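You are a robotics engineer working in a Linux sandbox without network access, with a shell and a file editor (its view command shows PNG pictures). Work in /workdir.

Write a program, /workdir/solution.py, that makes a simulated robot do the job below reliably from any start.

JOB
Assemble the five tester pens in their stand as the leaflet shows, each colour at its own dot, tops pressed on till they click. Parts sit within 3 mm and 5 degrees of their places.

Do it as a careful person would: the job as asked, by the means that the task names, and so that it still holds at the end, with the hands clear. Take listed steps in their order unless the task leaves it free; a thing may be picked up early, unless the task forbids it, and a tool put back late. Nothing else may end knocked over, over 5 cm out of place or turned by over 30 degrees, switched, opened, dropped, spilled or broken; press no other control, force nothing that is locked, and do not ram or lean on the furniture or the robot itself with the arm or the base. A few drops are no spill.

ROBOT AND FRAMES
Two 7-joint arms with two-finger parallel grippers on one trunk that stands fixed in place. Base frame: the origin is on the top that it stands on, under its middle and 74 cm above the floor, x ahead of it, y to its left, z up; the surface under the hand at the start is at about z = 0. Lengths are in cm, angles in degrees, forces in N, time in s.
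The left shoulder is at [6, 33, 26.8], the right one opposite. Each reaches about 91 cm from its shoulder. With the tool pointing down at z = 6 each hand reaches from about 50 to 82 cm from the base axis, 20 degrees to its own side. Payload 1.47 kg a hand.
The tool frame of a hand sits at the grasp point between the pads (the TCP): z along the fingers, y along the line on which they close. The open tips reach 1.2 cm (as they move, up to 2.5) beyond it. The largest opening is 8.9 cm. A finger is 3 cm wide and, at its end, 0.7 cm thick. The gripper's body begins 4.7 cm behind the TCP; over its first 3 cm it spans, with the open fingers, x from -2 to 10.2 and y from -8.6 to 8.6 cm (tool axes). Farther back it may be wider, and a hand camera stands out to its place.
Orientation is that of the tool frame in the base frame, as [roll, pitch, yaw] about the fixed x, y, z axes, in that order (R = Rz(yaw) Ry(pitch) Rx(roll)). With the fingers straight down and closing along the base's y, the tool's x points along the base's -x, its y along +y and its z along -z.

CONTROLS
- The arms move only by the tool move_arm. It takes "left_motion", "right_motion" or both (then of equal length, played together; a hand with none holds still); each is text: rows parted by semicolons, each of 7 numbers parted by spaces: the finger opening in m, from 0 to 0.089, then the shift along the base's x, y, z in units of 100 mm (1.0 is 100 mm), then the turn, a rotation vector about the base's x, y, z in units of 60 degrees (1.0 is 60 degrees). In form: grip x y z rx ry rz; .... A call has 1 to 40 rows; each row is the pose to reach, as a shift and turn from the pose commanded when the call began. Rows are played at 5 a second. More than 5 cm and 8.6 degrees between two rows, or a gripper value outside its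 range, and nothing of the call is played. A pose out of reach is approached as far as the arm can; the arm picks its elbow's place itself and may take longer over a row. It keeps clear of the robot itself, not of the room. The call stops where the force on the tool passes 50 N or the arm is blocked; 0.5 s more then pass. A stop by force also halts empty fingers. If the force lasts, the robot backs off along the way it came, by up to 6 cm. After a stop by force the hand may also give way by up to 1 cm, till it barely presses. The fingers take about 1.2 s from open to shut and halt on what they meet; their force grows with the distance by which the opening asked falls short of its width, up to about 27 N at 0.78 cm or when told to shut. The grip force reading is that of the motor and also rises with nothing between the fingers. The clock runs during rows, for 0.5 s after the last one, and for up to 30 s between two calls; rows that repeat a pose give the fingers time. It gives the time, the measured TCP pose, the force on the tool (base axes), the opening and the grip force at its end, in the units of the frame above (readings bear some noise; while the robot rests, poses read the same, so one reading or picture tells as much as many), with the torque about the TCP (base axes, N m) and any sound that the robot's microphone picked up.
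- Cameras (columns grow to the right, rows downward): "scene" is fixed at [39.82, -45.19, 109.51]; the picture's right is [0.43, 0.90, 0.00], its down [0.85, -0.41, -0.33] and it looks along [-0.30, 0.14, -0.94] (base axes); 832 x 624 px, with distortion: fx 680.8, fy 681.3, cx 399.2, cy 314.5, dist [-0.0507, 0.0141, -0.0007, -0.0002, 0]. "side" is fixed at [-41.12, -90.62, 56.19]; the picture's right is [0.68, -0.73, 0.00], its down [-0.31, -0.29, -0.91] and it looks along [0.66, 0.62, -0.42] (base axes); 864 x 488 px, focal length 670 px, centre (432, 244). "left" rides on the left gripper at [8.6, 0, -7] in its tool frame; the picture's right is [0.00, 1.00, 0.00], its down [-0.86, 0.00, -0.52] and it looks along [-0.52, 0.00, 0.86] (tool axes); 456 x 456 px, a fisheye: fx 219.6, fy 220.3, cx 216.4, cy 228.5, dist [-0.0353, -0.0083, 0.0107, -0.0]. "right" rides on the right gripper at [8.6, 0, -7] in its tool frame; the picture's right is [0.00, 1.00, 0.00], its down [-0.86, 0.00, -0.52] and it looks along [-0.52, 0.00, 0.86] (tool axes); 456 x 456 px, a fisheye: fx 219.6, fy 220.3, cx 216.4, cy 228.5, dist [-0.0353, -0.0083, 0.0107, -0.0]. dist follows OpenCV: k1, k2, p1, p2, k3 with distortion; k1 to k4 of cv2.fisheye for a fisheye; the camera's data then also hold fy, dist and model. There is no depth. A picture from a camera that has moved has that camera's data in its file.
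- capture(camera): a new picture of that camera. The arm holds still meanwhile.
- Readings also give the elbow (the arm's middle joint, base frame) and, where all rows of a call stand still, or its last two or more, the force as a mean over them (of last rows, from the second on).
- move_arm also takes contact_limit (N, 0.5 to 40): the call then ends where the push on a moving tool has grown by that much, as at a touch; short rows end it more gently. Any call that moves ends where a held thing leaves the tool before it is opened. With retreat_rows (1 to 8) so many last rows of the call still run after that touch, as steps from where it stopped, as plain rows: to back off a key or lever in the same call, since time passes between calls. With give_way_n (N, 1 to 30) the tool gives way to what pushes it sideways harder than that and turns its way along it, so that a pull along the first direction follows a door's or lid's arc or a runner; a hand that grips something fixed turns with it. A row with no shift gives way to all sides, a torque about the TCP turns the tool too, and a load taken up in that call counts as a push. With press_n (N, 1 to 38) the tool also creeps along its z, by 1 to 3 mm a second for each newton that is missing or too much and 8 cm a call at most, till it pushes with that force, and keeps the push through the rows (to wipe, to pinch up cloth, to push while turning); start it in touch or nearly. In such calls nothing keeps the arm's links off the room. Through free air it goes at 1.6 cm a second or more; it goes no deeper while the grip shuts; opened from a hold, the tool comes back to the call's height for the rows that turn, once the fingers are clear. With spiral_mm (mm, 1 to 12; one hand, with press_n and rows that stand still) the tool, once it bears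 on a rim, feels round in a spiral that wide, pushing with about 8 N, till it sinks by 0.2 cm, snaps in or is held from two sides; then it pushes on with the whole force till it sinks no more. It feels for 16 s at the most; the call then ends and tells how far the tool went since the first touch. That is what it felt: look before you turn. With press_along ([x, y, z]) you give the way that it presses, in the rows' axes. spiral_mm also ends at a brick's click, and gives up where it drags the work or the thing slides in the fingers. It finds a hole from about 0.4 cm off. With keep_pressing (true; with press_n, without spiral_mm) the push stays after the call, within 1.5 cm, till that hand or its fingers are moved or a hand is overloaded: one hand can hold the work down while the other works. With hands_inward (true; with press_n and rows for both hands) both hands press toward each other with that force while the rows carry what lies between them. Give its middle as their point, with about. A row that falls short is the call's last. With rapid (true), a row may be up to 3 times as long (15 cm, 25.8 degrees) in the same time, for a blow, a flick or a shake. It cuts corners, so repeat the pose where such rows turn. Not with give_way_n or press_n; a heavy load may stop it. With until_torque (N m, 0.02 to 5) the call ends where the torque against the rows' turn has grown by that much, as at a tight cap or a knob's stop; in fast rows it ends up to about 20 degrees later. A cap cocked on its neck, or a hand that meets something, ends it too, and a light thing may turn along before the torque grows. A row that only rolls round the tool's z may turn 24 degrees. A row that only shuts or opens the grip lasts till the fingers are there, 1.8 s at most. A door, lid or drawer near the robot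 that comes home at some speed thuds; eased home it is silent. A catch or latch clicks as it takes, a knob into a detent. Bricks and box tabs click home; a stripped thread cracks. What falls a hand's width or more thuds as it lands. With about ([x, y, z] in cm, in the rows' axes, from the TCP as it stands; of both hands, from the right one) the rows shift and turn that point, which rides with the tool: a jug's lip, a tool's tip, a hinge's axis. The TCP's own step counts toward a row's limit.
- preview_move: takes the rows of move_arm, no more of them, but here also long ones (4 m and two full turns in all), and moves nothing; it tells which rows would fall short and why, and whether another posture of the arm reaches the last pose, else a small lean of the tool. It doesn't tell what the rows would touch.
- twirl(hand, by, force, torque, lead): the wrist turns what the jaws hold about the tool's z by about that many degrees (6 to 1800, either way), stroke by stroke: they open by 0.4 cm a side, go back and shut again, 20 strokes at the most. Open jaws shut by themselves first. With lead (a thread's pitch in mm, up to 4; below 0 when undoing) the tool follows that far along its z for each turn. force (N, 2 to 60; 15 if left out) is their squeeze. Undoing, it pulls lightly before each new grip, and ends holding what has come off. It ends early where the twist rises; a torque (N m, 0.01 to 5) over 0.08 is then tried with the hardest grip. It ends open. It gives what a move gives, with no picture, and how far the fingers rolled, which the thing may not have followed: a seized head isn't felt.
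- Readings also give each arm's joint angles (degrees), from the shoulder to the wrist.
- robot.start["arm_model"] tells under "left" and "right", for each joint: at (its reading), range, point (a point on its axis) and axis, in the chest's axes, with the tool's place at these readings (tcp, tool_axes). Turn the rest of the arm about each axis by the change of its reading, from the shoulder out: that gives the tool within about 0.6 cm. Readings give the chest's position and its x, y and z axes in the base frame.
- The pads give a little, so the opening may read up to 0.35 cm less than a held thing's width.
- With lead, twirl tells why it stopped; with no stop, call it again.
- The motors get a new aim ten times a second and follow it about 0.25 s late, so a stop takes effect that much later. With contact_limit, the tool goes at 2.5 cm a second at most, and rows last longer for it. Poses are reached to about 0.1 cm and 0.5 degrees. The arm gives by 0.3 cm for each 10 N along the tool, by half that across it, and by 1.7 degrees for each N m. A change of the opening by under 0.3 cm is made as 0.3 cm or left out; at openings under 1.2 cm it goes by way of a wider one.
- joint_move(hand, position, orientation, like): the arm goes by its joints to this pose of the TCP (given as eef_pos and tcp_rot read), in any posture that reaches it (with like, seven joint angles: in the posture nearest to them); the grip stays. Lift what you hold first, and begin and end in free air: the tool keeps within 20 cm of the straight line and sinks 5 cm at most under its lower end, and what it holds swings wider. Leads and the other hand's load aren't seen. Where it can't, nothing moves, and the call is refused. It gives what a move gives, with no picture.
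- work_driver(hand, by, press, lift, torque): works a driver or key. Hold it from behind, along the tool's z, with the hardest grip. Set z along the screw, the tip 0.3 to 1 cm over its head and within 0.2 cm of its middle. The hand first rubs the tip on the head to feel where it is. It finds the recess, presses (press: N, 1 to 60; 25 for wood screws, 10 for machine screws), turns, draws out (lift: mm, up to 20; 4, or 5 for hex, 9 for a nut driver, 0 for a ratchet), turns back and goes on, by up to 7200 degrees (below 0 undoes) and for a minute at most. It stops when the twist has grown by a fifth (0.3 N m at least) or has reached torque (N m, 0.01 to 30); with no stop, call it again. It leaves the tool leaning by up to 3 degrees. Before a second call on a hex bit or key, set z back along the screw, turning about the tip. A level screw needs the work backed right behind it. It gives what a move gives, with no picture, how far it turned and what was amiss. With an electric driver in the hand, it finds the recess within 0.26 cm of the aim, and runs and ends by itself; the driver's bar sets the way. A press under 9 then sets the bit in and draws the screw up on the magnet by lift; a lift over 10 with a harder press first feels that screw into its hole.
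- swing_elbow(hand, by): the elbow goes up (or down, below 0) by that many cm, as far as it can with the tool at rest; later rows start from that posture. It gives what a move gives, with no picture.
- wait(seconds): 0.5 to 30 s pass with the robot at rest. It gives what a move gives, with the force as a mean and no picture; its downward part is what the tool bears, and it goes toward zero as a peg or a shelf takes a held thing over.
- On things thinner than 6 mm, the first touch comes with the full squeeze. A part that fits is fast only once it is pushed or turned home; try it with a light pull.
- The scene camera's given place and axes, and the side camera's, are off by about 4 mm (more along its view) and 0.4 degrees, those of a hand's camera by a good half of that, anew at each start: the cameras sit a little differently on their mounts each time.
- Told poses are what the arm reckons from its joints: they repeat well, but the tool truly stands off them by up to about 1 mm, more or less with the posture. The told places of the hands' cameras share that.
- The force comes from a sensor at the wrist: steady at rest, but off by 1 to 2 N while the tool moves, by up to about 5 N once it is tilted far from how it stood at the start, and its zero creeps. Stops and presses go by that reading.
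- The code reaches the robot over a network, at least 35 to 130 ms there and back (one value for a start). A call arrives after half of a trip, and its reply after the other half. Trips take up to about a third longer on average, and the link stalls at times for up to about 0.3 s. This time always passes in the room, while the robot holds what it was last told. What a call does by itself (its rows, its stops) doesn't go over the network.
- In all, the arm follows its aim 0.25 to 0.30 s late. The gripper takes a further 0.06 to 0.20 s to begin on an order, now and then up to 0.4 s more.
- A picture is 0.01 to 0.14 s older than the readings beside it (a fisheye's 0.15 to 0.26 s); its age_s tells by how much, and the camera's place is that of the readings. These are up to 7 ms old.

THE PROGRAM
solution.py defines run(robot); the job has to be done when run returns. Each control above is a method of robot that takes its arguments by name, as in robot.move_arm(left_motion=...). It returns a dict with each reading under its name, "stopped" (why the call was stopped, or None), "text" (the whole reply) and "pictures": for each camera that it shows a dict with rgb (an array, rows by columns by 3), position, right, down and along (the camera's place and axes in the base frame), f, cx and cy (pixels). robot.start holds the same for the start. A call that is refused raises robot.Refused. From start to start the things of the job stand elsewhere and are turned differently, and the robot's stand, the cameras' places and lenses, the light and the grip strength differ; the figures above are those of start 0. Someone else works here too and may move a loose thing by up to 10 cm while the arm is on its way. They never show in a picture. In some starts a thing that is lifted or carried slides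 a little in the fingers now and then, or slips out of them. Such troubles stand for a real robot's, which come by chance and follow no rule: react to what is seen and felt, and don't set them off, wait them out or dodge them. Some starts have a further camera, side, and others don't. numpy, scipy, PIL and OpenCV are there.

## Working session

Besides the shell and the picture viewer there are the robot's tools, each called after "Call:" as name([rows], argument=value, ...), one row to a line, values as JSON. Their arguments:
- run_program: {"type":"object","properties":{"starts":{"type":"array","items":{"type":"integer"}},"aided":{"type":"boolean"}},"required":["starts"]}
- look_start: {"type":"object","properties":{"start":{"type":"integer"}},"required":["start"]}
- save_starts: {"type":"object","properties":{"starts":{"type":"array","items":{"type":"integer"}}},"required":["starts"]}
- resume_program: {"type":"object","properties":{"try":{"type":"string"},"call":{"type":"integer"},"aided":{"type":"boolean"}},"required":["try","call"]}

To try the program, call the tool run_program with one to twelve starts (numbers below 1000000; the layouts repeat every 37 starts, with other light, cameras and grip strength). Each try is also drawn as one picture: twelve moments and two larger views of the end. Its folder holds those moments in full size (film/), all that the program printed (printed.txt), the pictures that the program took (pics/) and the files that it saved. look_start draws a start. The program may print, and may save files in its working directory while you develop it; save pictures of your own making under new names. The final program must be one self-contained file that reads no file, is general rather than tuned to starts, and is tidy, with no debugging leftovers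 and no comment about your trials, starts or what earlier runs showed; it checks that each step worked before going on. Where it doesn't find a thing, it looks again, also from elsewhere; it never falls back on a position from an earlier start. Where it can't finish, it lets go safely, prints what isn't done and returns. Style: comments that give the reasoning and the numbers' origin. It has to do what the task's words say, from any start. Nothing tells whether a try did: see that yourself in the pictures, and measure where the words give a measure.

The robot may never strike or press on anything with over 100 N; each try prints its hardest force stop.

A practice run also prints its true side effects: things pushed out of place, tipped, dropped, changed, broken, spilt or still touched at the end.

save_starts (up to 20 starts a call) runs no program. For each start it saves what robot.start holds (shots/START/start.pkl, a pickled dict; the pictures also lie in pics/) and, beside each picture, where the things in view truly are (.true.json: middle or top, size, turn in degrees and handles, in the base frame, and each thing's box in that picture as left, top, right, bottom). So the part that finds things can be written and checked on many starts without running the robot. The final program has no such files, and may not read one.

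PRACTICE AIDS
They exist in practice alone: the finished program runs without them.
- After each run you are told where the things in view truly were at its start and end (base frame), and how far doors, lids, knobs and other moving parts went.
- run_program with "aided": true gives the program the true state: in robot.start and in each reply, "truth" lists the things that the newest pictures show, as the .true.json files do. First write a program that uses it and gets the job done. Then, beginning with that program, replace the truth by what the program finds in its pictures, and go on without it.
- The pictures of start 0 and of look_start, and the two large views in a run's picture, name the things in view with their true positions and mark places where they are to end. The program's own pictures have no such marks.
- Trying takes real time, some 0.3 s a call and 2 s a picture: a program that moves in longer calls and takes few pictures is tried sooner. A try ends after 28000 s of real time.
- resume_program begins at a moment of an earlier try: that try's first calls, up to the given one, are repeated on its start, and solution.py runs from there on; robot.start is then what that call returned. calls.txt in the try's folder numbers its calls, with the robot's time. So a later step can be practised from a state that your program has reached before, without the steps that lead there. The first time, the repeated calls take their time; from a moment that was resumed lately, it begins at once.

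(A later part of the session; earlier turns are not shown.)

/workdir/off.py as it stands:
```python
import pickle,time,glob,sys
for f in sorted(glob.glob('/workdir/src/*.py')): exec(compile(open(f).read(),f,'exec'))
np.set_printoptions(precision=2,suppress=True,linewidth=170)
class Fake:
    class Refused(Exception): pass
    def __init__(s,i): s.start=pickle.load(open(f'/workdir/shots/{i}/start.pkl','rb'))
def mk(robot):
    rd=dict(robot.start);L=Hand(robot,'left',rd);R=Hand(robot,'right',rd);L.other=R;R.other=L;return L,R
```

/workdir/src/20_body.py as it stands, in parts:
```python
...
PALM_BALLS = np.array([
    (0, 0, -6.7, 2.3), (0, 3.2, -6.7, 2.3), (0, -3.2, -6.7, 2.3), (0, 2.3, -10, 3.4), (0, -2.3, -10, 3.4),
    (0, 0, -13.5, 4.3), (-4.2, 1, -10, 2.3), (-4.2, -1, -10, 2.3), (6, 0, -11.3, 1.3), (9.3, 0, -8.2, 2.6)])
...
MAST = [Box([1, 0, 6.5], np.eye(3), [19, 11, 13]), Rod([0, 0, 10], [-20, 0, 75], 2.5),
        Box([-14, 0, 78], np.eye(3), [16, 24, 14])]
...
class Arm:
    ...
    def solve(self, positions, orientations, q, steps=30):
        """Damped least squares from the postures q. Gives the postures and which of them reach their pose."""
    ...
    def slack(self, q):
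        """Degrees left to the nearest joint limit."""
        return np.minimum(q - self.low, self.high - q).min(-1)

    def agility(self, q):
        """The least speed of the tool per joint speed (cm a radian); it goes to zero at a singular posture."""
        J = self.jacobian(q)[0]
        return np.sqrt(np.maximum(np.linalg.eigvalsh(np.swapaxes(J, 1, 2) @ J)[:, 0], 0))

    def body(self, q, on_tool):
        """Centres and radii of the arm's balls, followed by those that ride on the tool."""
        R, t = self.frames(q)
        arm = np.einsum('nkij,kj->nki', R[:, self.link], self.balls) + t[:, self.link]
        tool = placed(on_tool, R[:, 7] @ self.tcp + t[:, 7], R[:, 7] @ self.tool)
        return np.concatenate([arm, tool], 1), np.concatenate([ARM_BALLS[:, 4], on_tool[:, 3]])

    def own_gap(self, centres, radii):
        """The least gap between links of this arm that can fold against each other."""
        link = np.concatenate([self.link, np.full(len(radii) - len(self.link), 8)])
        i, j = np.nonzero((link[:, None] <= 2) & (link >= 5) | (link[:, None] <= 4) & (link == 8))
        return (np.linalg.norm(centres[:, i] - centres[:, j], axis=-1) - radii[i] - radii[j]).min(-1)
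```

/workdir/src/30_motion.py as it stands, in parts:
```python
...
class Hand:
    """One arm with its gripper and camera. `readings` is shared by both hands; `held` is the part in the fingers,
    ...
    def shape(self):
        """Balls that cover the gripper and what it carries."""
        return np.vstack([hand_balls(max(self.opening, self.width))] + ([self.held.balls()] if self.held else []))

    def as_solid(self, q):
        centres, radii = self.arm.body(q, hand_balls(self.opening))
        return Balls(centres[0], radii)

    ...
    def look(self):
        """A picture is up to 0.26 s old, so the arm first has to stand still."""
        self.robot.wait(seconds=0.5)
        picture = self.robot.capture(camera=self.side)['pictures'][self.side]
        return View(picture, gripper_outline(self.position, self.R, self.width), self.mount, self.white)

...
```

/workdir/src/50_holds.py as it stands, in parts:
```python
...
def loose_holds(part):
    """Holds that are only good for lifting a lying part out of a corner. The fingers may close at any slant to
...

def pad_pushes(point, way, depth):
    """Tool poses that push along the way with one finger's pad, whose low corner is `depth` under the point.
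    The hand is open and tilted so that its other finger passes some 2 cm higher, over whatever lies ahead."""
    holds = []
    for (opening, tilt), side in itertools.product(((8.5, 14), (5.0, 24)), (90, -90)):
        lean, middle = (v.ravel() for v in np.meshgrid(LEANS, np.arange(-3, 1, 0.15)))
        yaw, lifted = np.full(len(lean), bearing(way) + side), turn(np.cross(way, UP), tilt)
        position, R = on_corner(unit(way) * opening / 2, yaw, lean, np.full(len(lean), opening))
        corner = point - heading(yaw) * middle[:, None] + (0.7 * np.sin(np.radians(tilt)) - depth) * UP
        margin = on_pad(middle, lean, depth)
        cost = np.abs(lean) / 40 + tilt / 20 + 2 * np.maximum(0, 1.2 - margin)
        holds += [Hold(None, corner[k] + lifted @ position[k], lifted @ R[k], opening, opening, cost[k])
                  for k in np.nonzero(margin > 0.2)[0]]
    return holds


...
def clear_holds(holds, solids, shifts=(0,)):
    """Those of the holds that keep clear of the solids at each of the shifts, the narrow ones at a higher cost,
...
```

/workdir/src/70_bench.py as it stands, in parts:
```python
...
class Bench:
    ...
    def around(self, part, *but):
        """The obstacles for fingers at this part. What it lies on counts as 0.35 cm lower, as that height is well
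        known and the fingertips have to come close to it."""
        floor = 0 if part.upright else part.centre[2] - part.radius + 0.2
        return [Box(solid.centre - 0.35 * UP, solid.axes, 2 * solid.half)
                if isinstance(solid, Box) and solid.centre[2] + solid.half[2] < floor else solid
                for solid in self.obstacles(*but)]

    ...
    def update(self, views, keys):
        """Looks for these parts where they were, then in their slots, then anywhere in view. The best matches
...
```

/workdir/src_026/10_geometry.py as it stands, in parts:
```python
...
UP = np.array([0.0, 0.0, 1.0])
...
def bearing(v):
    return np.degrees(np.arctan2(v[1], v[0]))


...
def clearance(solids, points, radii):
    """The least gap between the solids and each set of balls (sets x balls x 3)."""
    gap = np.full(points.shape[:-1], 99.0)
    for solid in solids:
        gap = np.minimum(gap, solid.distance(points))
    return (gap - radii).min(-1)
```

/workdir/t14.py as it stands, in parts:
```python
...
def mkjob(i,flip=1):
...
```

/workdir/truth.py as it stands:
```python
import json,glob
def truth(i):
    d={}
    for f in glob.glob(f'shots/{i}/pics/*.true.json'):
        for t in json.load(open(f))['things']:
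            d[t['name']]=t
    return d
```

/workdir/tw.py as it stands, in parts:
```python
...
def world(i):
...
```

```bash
            middles = np.array([part.centre for part in ahead]) + steps[:, None, None] * direction
            room = clearance(self.kit.walls + FEET, middles[..., None, :], 0)
            cost = 0.15 * steps + 4 * np.maximum(0, 2.8 - room.max(1)) + 99 * np.cumsum(room.min(1) < 0.4)
            if cost.min() < 6:
                way = direction * (min(steps[cost.argmin()], 6) + GOOD_GAP)
                point = last.centre + direction * ((last.outline() @ direction).min() - GOOD_GAP)
                option = easiest(self.pushes(point, way, last.radius - FLOOR_GAP, self.around(last),
                                             self.around(last, *(part.key for part in ahead))))
                if option:
                    ways[option.effort + 3 * cost.min()] = option, way, ahead
        if not ways:
            return False
        option, way, ahead = ways[min(ways)]
        self.unsure.update(keys)
        gone = self.push(option, way, 4)
        for part in ahead:
            self.parts[part.key] = part.placed(part.tip + unit(way) * max(gone - GOOD_GAP, 0), part.axis)
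        if gone < 1.5:
            raise Trouble('the parts jammed')
        return True

    def slide_board(self, key):
        """The robot keeps its fingers 8 cm from the middle of its feet. A part that lies about there is brought out
        by pushing the board away at the refills' block, by less than the 5 cm that it may be out of place."""
        part, board, ((x, y, _), size) = self.parts[key], self.kit.board, WOOD[1]
        if self.board_slid > 3.5 or clearance(FEET, part.centre[None], 0) > 4:
            return False
        way = board.axes[:, 0] * (min(3, 4 - self.board_slid) + 0.6)
        points = board.at(np.array([(x - size[0] / 2 - 0.6, y + along, size[2] - 0.8) for along in ROW[1:-1]]))
        option = easiest(option for point in points
                         for option in self.pushes(point, way, 0.8, self.obstacles(), self.kit.keep_out()))
        if option:
            self.doubtful = True
            self.board_slid += max(self.push(option, way, 15) - 0.6, 0)
        return bool(option)
E
cat > src/85_job.py <<'E'
# ---------------------------------------------------------------- the job

# Where to feel next for an opening that was missed, in steps along the pads (x) and across them (y). The pads centre
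# a part across themselves, so most of the doubt lies along them.
PROBES = ((0, 0), (1, 0), (-1, 0), (0.5, 0.85), (-0.5, -0.85), (-0.5, 0.85), (0.5, -0.85), (2, 0), (-2, 0),
          (1.5, 0.85), (-1.5, -0.85), (-1.5, 0.85), (1.5, -0.85), (0, 1.7), (0, -1.7), (3, 0), (-3, 0))
PROBE_STEP = {'barrel': 0.5, 'refill': 0.4, 'top': 0.28}
# A part is given up after this many failed steps.
PATIENCE = 8


class Job(Handling):
    def feel(self, hand, rim, depth, step):
        """Lowers the held part from over the rim until it touches. Gives how deep its tip got and whether it touched."""
        hand.aim(hand.held.tip, rim + 0.6 * UP)
        reply = hand.shift(-(depth + 0.6) * UP, step=step, contact_limit=2.5)
        self.check_grip(hand)
        return rim[2] - hand.load.tip[2], bool(reply['stopped'])

    def press(self, hand, forces):
        """Whether a top clicked home. That takes about 14 N."""
        for force in forces:
            if 'snap' not in hand.heard:
                hand.shift(np.zeros(3), rest=8, press_n=force, press_along=[0, 0, -1])
        return 'snap' in hand.heard

    def insert(self, hand):
        """Feels for the opening and takes the held part into it."""
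        kind, colour = hand.held.key
        across = unit(hand.R[:, 1] * [1, 1, 0])
        steps = PROBE_STEP[kind] * np.array([np.cross(UP, across), across])
        for probe in PROBES:
            rim = self.kit.hole(colour) + RIM[kind] * UP + probe @ steps
            if kind == 'barrel':
                if self.feel(hand, rim, DEPTH[kind], 0.4)[0] > 0.9:
                    return
            elif kind == 'refill':
                # Beside the barrel the refill would come down on the stand, 7.4 cm below the rim.
                if self.feel(hand, rim, DEPTH[kind], 0.4)[0] > 8:
                    return
            else:
                depth, touched = self.feel(hand, rim, DEPTH[kind] + 0.6, 0.1)
                if touched and depth > 0.35:
                    return
            hand.shift((rim[2] + 0.6 - hand.load.tip[2]) * UP, step=1.5)
        self.upright.discard(colour)
        raise Trouble('the %s found no way in' % hand.held.name)

    def carry(self, hand, width):
        """Brings the held part over its place, and gives the tool's pose for it at full depth."""
        return self.visit(easiest(self.fittings(hand, hand.held, width)), 'stand with the ' + hand.held.name)[1]

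    def fit(self, key):
        kind, colour = key
        option = self.plan(self.parts[key], square_holds(self.parts[key]), True)
        if not option:
            return False
        hand, width = option.hand, option.hold.width
        self.take(option)
        goal = self.carry(hand, width)
        if not self.unmoved(self.stand_in(hand.look())):
            self.find_stand_again([hand])
            goal = self.carry(hand, width)
        hand.reach(goal.position + (DEPTH[kind] + 0.6) * UP, goal.R, contact_limit=6)
        self.insert(hand)
        clicked = kind == 'top' and self.press(hand, (15, 19))
        if kind == 'barrel':
            # Its shoulder catches on the hole's edge while it is gripped; it slides home between loosened pads.
            hand.set_opening(width + 0.3)
        elif kind == 'top':
            hand.shift(0.3 * UP)
        self.let_go(hand, self.kit.fitted(*key), width + 0.8, 7)
        self.fitted.add(key)
        self.unsure.discard(key)
        if kind == 'top' and not clicked:
            self.push_home(key)
        if kind != 'refill' and self.rise_of(key, [hand.look()]) != 0:
            self.confirm(key)
        return True

    def confirm(self, key):
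        """Looks at a fitted part from the side. One that stands proud is pushed home; one that isn't there is
        sought, to be fitted again."""
        seat = self.kit.fitted(*key)
        for _ in range(3):
            views = [view for side in (0.6, -0.6) for view in self.look_at(
                seat.at(seat.length - 2), 20, self.kit.stand.axes @ [side, 0.2, -1])]
            rise = self.rise_of(key, views)
            if not rise:
                break
            self.push_home(key)
        if rise is None:
            self.fitted.discard(key)
            self.last_seen[key] = self.parts.pop(key).centre
            raise Trouble('the %s is not in its place' % seat.name)

    def from_above(self, colour, height, sides, opening):
        """Brings a hand over a pen, for its fingertips to come straight down to that height over the stand."""
        position = self.kit.hole(colour) + (height + finger_reach(opening)) * UP
        holds = [Hold(None, position, tool_axes(-UP, side), opening, opening, 0) for side in sides]
        return self.visit(easiest(self.options(self.hands, holds, 5, self.obstacles(*pen(colour)))), colour + ' pen')

    def push_home(self, key):
        """Presses a part into its seat with the shut fingertips, for when it stuck or slid between the pads."""
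        kind, colour = key
        hand, hold = self.from_above(colour, SEAT[kind] + SHAPES[kind][-1][1] + 2.5, heading(np.arange(4) * 90), 0)
        hand.heard = ''
        self.lower(hand, hold)
        if hand.shift(-2.8 * UP, step=0.2, contact_limit=2.5)['stopped']:
            self.press(hand, (16, 22) if kind == 'top' else (5,))
        hand.shift(5 * UP)

    def straighten(self, colour):
        """A barrel may lean by 5 degrees in its hole, 0.8 cm at the rim, and is too clear to see which way.
        Closing the fingers on its rim, across the row and then along it, stands it up."""
        width = 2 * SHAPES['barrel'][-1][2]
        for side in self.kit.stand.axes.T[1::-1]:
            hand, hold = self.from_above(colour, RIM['top'] - 1.2, (side, -side), width + 2.1)
            self.lower(hand, hold)
            hand.set_opening(width - 0.4)
            found = hand.width > width - 0.25
            hand.set_opening(width + 1)
            hand.shift(5 * UP)
            if not found:
                self.find_stand_again()
                self.confirm(('barrel', colour))
                raise Trouble('the fingers missed the %s barrel' % colour)
        self.upright.add(colour)

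    def recover(self):
        """Gets the hands clear and empty. What a hand holds goes back where it lay, or else to a free spot."""
        for hand in self.hands:
            if hand.position[2] < 20:
                hand.shift(min(20 - hand.position[2], HOVER) * UP, contact_limit=8)
            for release in (self.put_back, self.lay_down) * 2:
                try:
                    self.check_grip(hand)
                    if hand.held:
                        release(hand)
                except Trouble as trouble:
                    print('Setback:', trouble)

    def pending(self):
        """The parts to fit next: all barrels, then all refills, then all tops, as the leaflet has it."""
        colours = self.kit.order
        for kind in SHAPES:
            keys = [(kind, colour) for colour in colours]
            todo = [key for key in keys if key not in self.fitted and self.setbacks[key] < PATIENCE]
            if todo:
                return sorted(todo, key=lambda key: int(self.setbacks[key]))
            colours = [key[1] for key in keys if key in self.fitted]
        return []

    def steps(self, todo):
        """What could be done next, in order of preference. Parts that can be taken as they lie go first, which
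        makes room for the rest."""
        if self.doubtful:
            yield lambda key: self.review() or True, todo[0]
        for key in todo[::-1]:
            if key[0] != 'barrel' and key[1] not in self.upright:
                yield lambda key: self.straighten(key[1]) or True, key
        for key in todo:
            if key in self.unsure or key not in self.parts:
                yield lambda key: self.inspect(key) or True, key
        yield from itertools.product((self.fit, self.move_out, self.sweep, self.slide_board), todo)

    def advance(self, todo):
        for step, key in self.steps(todo):
            self.aimed = []
            try:
                if step(key):
                    self.setbacks[key] += 0.25 * (key not in self.fitted and bool(self.aimed))
                    return
            except Trouble as trouble:
                print('Setback:', trouble)
                self.setbacks[key] += 1
                self.shunned += self.aimed
                self.unsure.add(key)
                self.recover()
                return
        self.setbacks.update(todo * 2)
        self.unsure.update(todo)

    def work(self):
        self.survey()
        while self.pending():
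            self.advance(self.pending())
E
python3 - <<'P'
s=open('/workdir/t14.py').read()
s=s[:s.index('def simpush')]+'''def dry(job):
    log=[]
    def push(option,way,force):
        log.append('%s %s lean %d op %.0f c%.1f'%(option.hand.side[0],way.round(1)[:2],np.degrees(np.arccos(-option.hold.R[2,2])),option.hold.opening,option.cost));return np.linalg.norm(way)
    job.push=push;return log
if __name__=='__main__':
  for i in [int(a) for a in sys.argv[2:]] or range(int(sys.argv[1]),37,2):
    job=mkjob(i);out=[];t=time.time();n=0;log=dry(job)
    todo=[('top',c) for c in COLOURS]
    while todo:
        for f,k in itertools.product((square_holds,loose_holds),todo):
            p=job.parts[k]
            if p.upright and f is loose_holds: continue
            r=job.plan(p,f(p),f is square_holds)
            if r:
                if not p.upright: out.append('%s:%s%s%.1f'%(k[1][:3],f.__name__[0].upper(),'e' if r.hold.width>3 else '',r.hold.cost))
                todo.remove(k);job.parts[k]=job.kit.fitted(*k);job.fitted.add(k);break
        else:
            n+=1
            if n>6: break
            for f,k in itertools.product((job.sweep,job.slide_board),todo):
                b=job.board_slid
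                if f(k):
                    out.append('[%s %s %s]'%(f.__name__,k[1][:3],log[-1]))
                    d=np.array([job.board_slid-b,0,0,0])
                    job.kit.board=job.kit.board.moved(d);job.kit.stand=job.kit.stand.moved(d)
                    job.parts={a:p.placed(p.tip+d[:3],p.axis) if p.upright else job.kit.lying(*a,p.centre+d[:3],bearing(p.axis)) for a,p in job.parts.items()}
                    break
            else: break
    print(i,*out,'STUCK' if todo else '',*[k[1] for k in todo],'%.0fs'%(time.time()-t),flush=True)
'''
open('/workdir/t14.py','w').write(s)
P
rm src/80_job.py; export OMP_NUM_THREADS=1 OPENBLAS_NUM_THREADS=1; (timeout 550 python3 t14.py 0 > a.txt 2>&1 &  timeout 550 python3 t14.py 1 > b.txt 2>&1; wait); sort -n a.txt b.txt
```

```text
0 blu:Le2.9 red:Le2.3 [sweep bla l [-0.  -6.4] lean 24 op 5 c5.8] STUCK black green orange 4s
1 blu:L0.7 red:L4.5  4s
2 blu:L4.7 red:Le1.1 [sweep bla l [0.  6.4] lean 22 op 8 c5.1] bla:L4.8  3s
3 bla:L2.7 blu:L3.2 red:L3.2 gre:Le1.0  3s
4 red:S0.8 blu:Le1.7 gre:Le2.0  3s
5 bla:L1.3 blu:Le4.8 red:Le1.3 gre:L2.7 ora:Le4.9  3s
6 bla:Le1.1 blu:L4.2 red:Le1.2  4s
7 [sweep blu l [-0.  -3.9] lean 24 op 5 c4.8] red:S2.8 blu:Le2.8 STUCK orange 4s
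8 red:S0.5 bla:L3.9 [slide_board ora l [3.6 0. ] lean 29 op 5 c2.8] ora:L5.0  3s
9 blu:Le3.0 red:L0.6 ora:L0.7  4s
10 blu:L1.1 red:L1.6  4s
11 red:S2.0 bla:L2.1 blu:L0.8  3s
12 bla:L3.1 ora:L5.2 [sweep blu r [-0.  -4.9] lean 24 op 5 c3.6] red:L3.9 blu:L1.0  5s
13 bla:L4.8 blu:L2.4 red:L1.9 ora:L3.2  3s
14 bla:L1.7 [sweep blu l [-0.  -5.9] lean 14 op 8 c3.3] red:L3.0 blu:Le2.6  5s
15 bla:L4.1 blu:L3.9 red:L3.7 gre:L3.1  2s
16 red:Le1.1 [slide_board blu r [3.6 0. ] lean 29 op 5 c2.3] blu:Le1.4  5s
17 red:S0.3 blu:Le2.0 ora:L3.0 [slide_board gre r [3.6 0. ] lean 29 op 5 c3.0] gre:Le3.5  4s
18 bla:L2.1 blu:Le5.0 red:Le1.2  4s
19 blu:Le0.9 red:L2.4 STUCK black 5s
20 [sweep blu r [-0.  -5.9] lean 17 op 8 c3.5] red:L5.7 blu:Le0.9  5s
21 red:S0.3 gre:L0.5 [sweep blu l [-0.  -6.4] lean 24 op 5 c2.9] blu:L0.8  8s
22 bla:Le1.9 blu:L3.0 red:Le0.6  3s
23 bla:Le0.8 blu:L2.9 red:L1.2  4s
24 bla:L4.6 [sweep blu l [-0.  -3.4] lean 14 op 8 c3.4] red:L2.0 blu:L2.7  5s
25 red:L3.1 ora:L2.6 [sweep bla r [-0.  -6.4] lean 14 op 8 c6.3] [sweep bla r [-0.  -5.4] lean 14 op 8 c5.1] bla:L2.3  4s
26 red:S0.5 ora:L1.4  3s
27 red:S0.4 bla:Le1.9  2s
28 [sweep blu l [-0.  -6.4] lean 24 op 5 c2.6] red:L1.2 blu:Le4.3 STUCK green 4s
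29 bla:L2.2 red:L3.6 blu:Le2.2 ora:Le2.1  3s
30 red:L0.3 ora:Le3.9 [sweep bla r [-0.  -6.4] lean 14 op 8 c4.1] blu:L2.3 bla:L2.8  7s
31 blu:L1.5 red:Le0.6  4s
32 [sweep bla r [-0.  -6.4] lean 24 op 5 c2.8] [sweep bla l [-0.  -4.9] lean 14 op 8 c2.0] blu:L4.4 bla:L1.1 STUCK red 6s
33 red:S0.5 [sweep bla r [-0.  -6.4] lean 17 op 8 c4.7] [sweep bla r [-0.  -2.4] lean 14 op 8 c2.6] bla:L1.6 blu:S1.3 [slide_board ora r [3.6 0. ] lean 29 op 5 c2.5] [sweep ora r [0.  6.4] lean 29 op 5 c7.3] [slide_board ora r [1.6 0. ] lean 17 op 8 c1.8] ora:L4.6 gre:L4.4  12s
34 blu:Le3.2 red:Le0.9  5s
35 bla:L1.4 red:Le1.6 ora:Le1.9  4s
36 red:S1.7 bla:Le0.9 blu:Le3.3 ora:Le3.0  3s
```

```bash
cd /workdir; python3 - <<'P'
def sub(f,a,b,n=1):
    s=open(f).read(); assert s.count(a)>=1,(f,a); open(f,'w').write(s.replace(a,b) if n==0 else s.replace(a,b,n))
sub('src/50_holds.py','''def pad_pushes(point, way, depth):
    """Tool poses that push along the way with one finger's pad, whose low corner is `depth` under the point.
    The hand is open and tilted so that its other finger passes some 2 cm higher, over whatever lies ahead."""
    holds = []
    for (opening, tilt), side in itertools.product(((8.5, 14), (5.0, 24)), (90, -90)):''','''def pad_pushes(point, way, depth):
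    """Tool poses that push along the way with one finger's pad, whose low corner is `depth` under the point.
    The other finger goes ahead: beyond what is pushed or, with the hand tilted back, over it."""
    holds = []
    for (opening, tilt), side in itertools.product(((8.5, 14), (5.0, 24), (8.5, 0), (5.5, 0), (5.5, -20)), (90, -90)):''')
sub('src/50_holds.py','(0.7 * np.sin(np.radians(tilt)) - depth) * UP','(0.7 * np.sin(np.radians(max(tilt, 0))) - depth) * UP')
sub('src/50_holds.py','np.abs(lean) / 40 + tilt / 20 +','np.abs(lean) / 40 + abs(tilt) / 30 +')
P
cat > t28.py <<'E'
from t14 import *
# why no hold
i=int(sys.argv[1]);c=sys.argv[2];job=mkjob(i);p=job.parts['top',c]
for k in list(job.parts):
    if k[0]=='top' and k[1] not in sys.argv[2:]: del job.parts[k]
print(p.centre,bearing(p.axis))
solids=job.around(p,p.key);H=loose_holds(p);print(len(H));H=clear_holds(H,solids);print(len(H))
st={}
for h in H: st.setdefault(h.style,[]).append(h)
for s,g in st.items():
    h=g[0];o=[]
    for hand in job.hands:
        q=hand.random.normal([0,-10,0,125,0,60,0],[60,20,40,15,60,35,110],(200,7));q[:,0]+=hand.arm.mirror*np.degrees(np.arctan2(*(h.position-hand.arm.points[0])[1::-1]))-q[:,2]
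        q,ok=hand.arm.solve(np.tile(h.position,(200,1)),np.tile(h.R,(200,1,1)),np.clip(q,hand.arm.low,hand.arm.high),60);q=q[ok]
        if not len(q): o.append('-');continue
        C,r=hand.arm.body(q,PALM_BALLS);own=hand.arm.own_gap(C,r);oth=clearance([hand.other.as_solid(Hand.REST)],C[:,6:],r[6:]);mast=clearance(MAST,C[:,6:],r[6:]);ar=clearance(solids,C[:,6:],r[6:]);sl=hand.arm.slack(q);ag=hand.arm.agility(q)
        b=np.min([own-.7,oth-1.5,mast-1.5,ar,sl/5,ag-2.2],0).argmax()
        o.append('own %.1f oth %.1f mast %.1f env %.1f slack %.0f ag %.1f'%(own[b],oth[b],mast[b],ar[b],sl[b],ag[b]))
    print(np.array(s),'%.1f'%h.cost,'|',*o,sep='  ')
E
export OMP_NUM_THREADS=1 OPENBLAS_NUM_THREADS=1; python3 t28.py 0 black;python3 t28.py 0 orange green; python3 t28.py 0 green orange; python3 t28.py 21 blue;  python3 t14.py 0 0 7 19 28 32 33
```

```text
[ 22.9  -38.9    1.55] 107.0
8996
14
[ 6.  -0.1]  2.8  |  -  own 0.6 oth 47.3 mast 23.9 env 2.7 slack 17 ag 2.1
[0.  0.1]  2.9  |  -  own -1.7 oth 33.2 mast 17.9 env 2.7 slack 9 ag 6.9
[  6. -10.]  3.2  |  -  own 1.7 oth 40.9 mast 19.1 env 3.9 slack 4 ag 3.1
[ 21.   -28.6    1.55] -109.99999999999999
8908
15
[ 8. 25.]  3.8  |  -  own 2.5 oth 43.6 mast 21.0 env 2.3 slack 7 ag 3.9
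[ 8. 32.]  3.8  |  -  own 2.6 oth 46.1 mast 23.0 env 0.8 slack 15 ag 3.9
[  8. -32.]  3.8  |  -  own 3.1 oth 42.2 mast 20.0 env 0.7 slack 10 ag 4.4
[ 18.4  -26.7    1.55] -177.00000000000003
8996
0
[ 22.2  -36.     1.55] 49.00000000000001
8980
13
[ 6.  -0.1]  3.1  |  own 21.9 oth 3.5 mast 12.7 env 2.7 slack 42 ag 3.5  own 1.0 oth 46.5 mast 22.3 env 2.7 slack 12 ag 2.4
[0.  0.1]  3.1  |  own 22.0 oth 3.5 mast 13.2 env 2.7 slack 43 ag 3.5  own 4.7 oth 43.1 mast 20.6 env 2.7 slack 1 ag 3.2
[ 5.  -0.1]  4.7  |  own 21.0 oth 3.8 mast 9.4 env 2.9 slack 34 ag 3.7  own 1.8 oth 45.6 mast 22.5 env 2.9 slack 9 ag 2.6
[  6. -10.]  4.7  |  own 22.0 oth 0.2 mast 13.9 env 3.8 slack 45 ag 4.3  own 2.2 oth 41.5 mast 19.5 env 3.8 slack 6 ag 3.3
[11.   0.1]  4.7  |  own 22.0 oth 3.4 mast 13.5 env 2.8 slack 44 ag 3.5  own 3.5 oth 44.0 mast 21.3 env 2.8 slack 3 ag 3.0
0 blu:Le2.9 red:Le2.3 [sweep bla l [-0.  -6.4] lean 24 op 5 c6.6] bla:Le3.2 STUCK green orange 4s
7 [sweep blu l [-0.  -3.9] lean 24 op 5 c5.5] red:L1.5 blu:Le2.9 [slide_board ora r [3.6 0. ] lean 25 op 5 c3.7] ora:Le4.4  6s
19 blu:Le0.9 red:L2.4 STUCK black 6s
28 [sweep blu l [-0.  -6.4] lean 24 op 5 c2.2] red:L1.1 blu:Le4.4 STUCK green 4s
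32 [sweep bla r [-0.  -6.4] lean 24 op 5 c2.3] [sweep bla l [-0.  -4.9] lean 14 op 8 c1.8] blu:L4.0 bla:L1.1 [sweep red r [0.  6.4] lean 32 op 8 c9.9] red:Le4.0  7s
33 red:S0.5 [sweep bla r [-0.  -6.4] lean 0 op 8 c2.9] [sweep bla r [-0.  -2.4] lean 0 op 8 c2.1] bla:S2.8 blu:S1.3 [sweep ora r [-0.  -6.4] lean 32 op 8 c8.5] ora:L4.0 STUCK green 6s
```

```bash
cd /workdir; export OMP_NUM_THREADS=1 OPENBLAS_NUM_THREADS=1; python3 t28.py 28 green;python3 t28.py 33 green; python3 t28.py 32 red; python3 - <<'P'
import json,glob
from tw import *
names=collections.Counter()
for i in range(37):
    t=truth(i);Sx,Sy,_,_=world(i)
    names.update(k for k in t if 'pen' not in k and 'refill' not in k)
print(names)
P
```

```text
[ 14.7  -23.1    1.55] 59.00000000000001
8980
0
[ 18.   -33.3    1.55] 136.0
8980
0
[ 15.   -25.     1.55] 75.0
8980
0
Counter({'sign post': 5, 'practice cloth': 1, 'blue letter tile': 1})
```

View /workdir/v/sheet0.png

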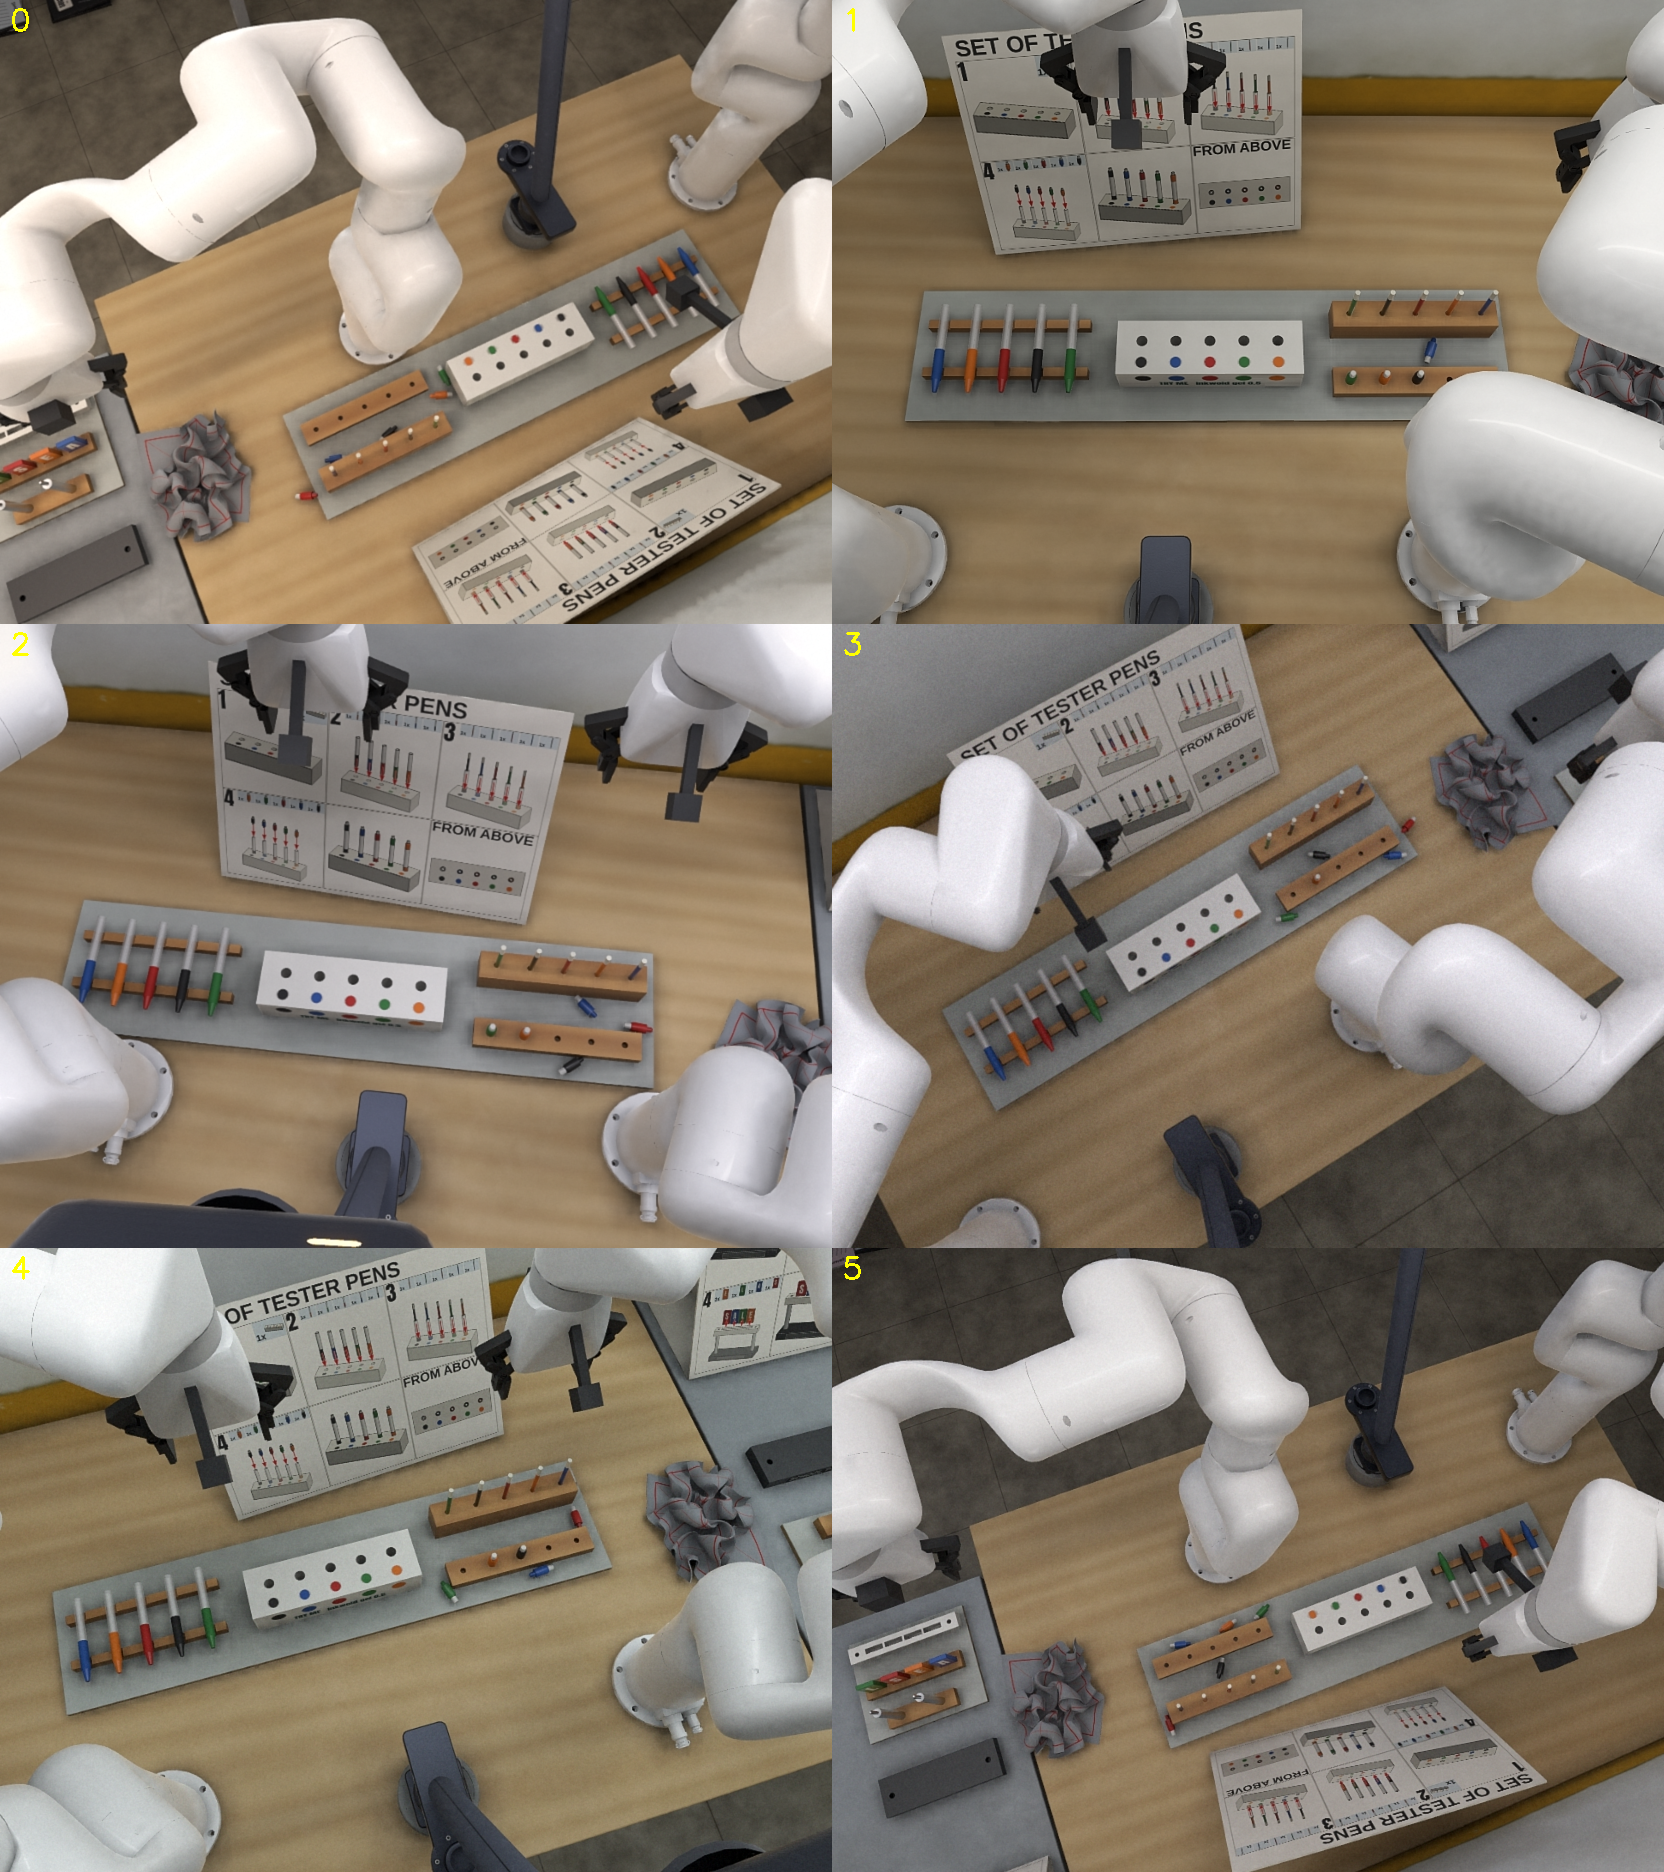

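```bash
cd /workdir; cat > t29.py <<'E'
from tw import *
ims=[]
for i in range(37):
    Sx,Sy,fix,parts=world(i)
    if Sx>22: continue
    p=Fake(i).start['pictures']['scene'];A=np.column_stack([p[k] for k in ('right','down','along')])
    S=6;x=np.arange(Sx+24,Sx-10,-1/S);y=np.arange(Sy+20,Sy-55,-1/S)
    P=np.stack(np.broadcast_arrays(x[:,None],y[None],0.),-1)
    c=((P-p['position'])@A).reshape(-1,3)
    K=np.array([[p['f'],0,p['cx']],[0,p.get('fy',p['f']),p['cy']],[0,0,1]])
    px=cv2.projectPoints(c,np.zeros(3),np.zeros(3),K,np.array(p.get('dist',[0]*5),float))[0].reshape(P.shape[:2]+(2,)).astype(np.float32)
    im=cv2.remap(p['rgb'][...,::-1].copy(),px,None,cv2.INTER_LINEAR)[:204,:450].copy()
    for d in (10,14): cv2.line(im,(0,(24-d)*S),(450,(24-d)*S),(255,0,255),1)
    cv2.line(im,(int(62.5*S),100),(int(62.5*S),204),(0,255,255),1)
    cv2.putText(im,str(i),(2,14),0,.5,(0,255,255));ims.append(im)
ims+=[np.zeros_like(im)]*3
cv2.imwrite('v/a.png',np.vstack([np.hstack(ims[k*4:k*4+4]) for k in range(len(ims)//4)]))
E
python3 t29.py
```

```text
(no output)
```

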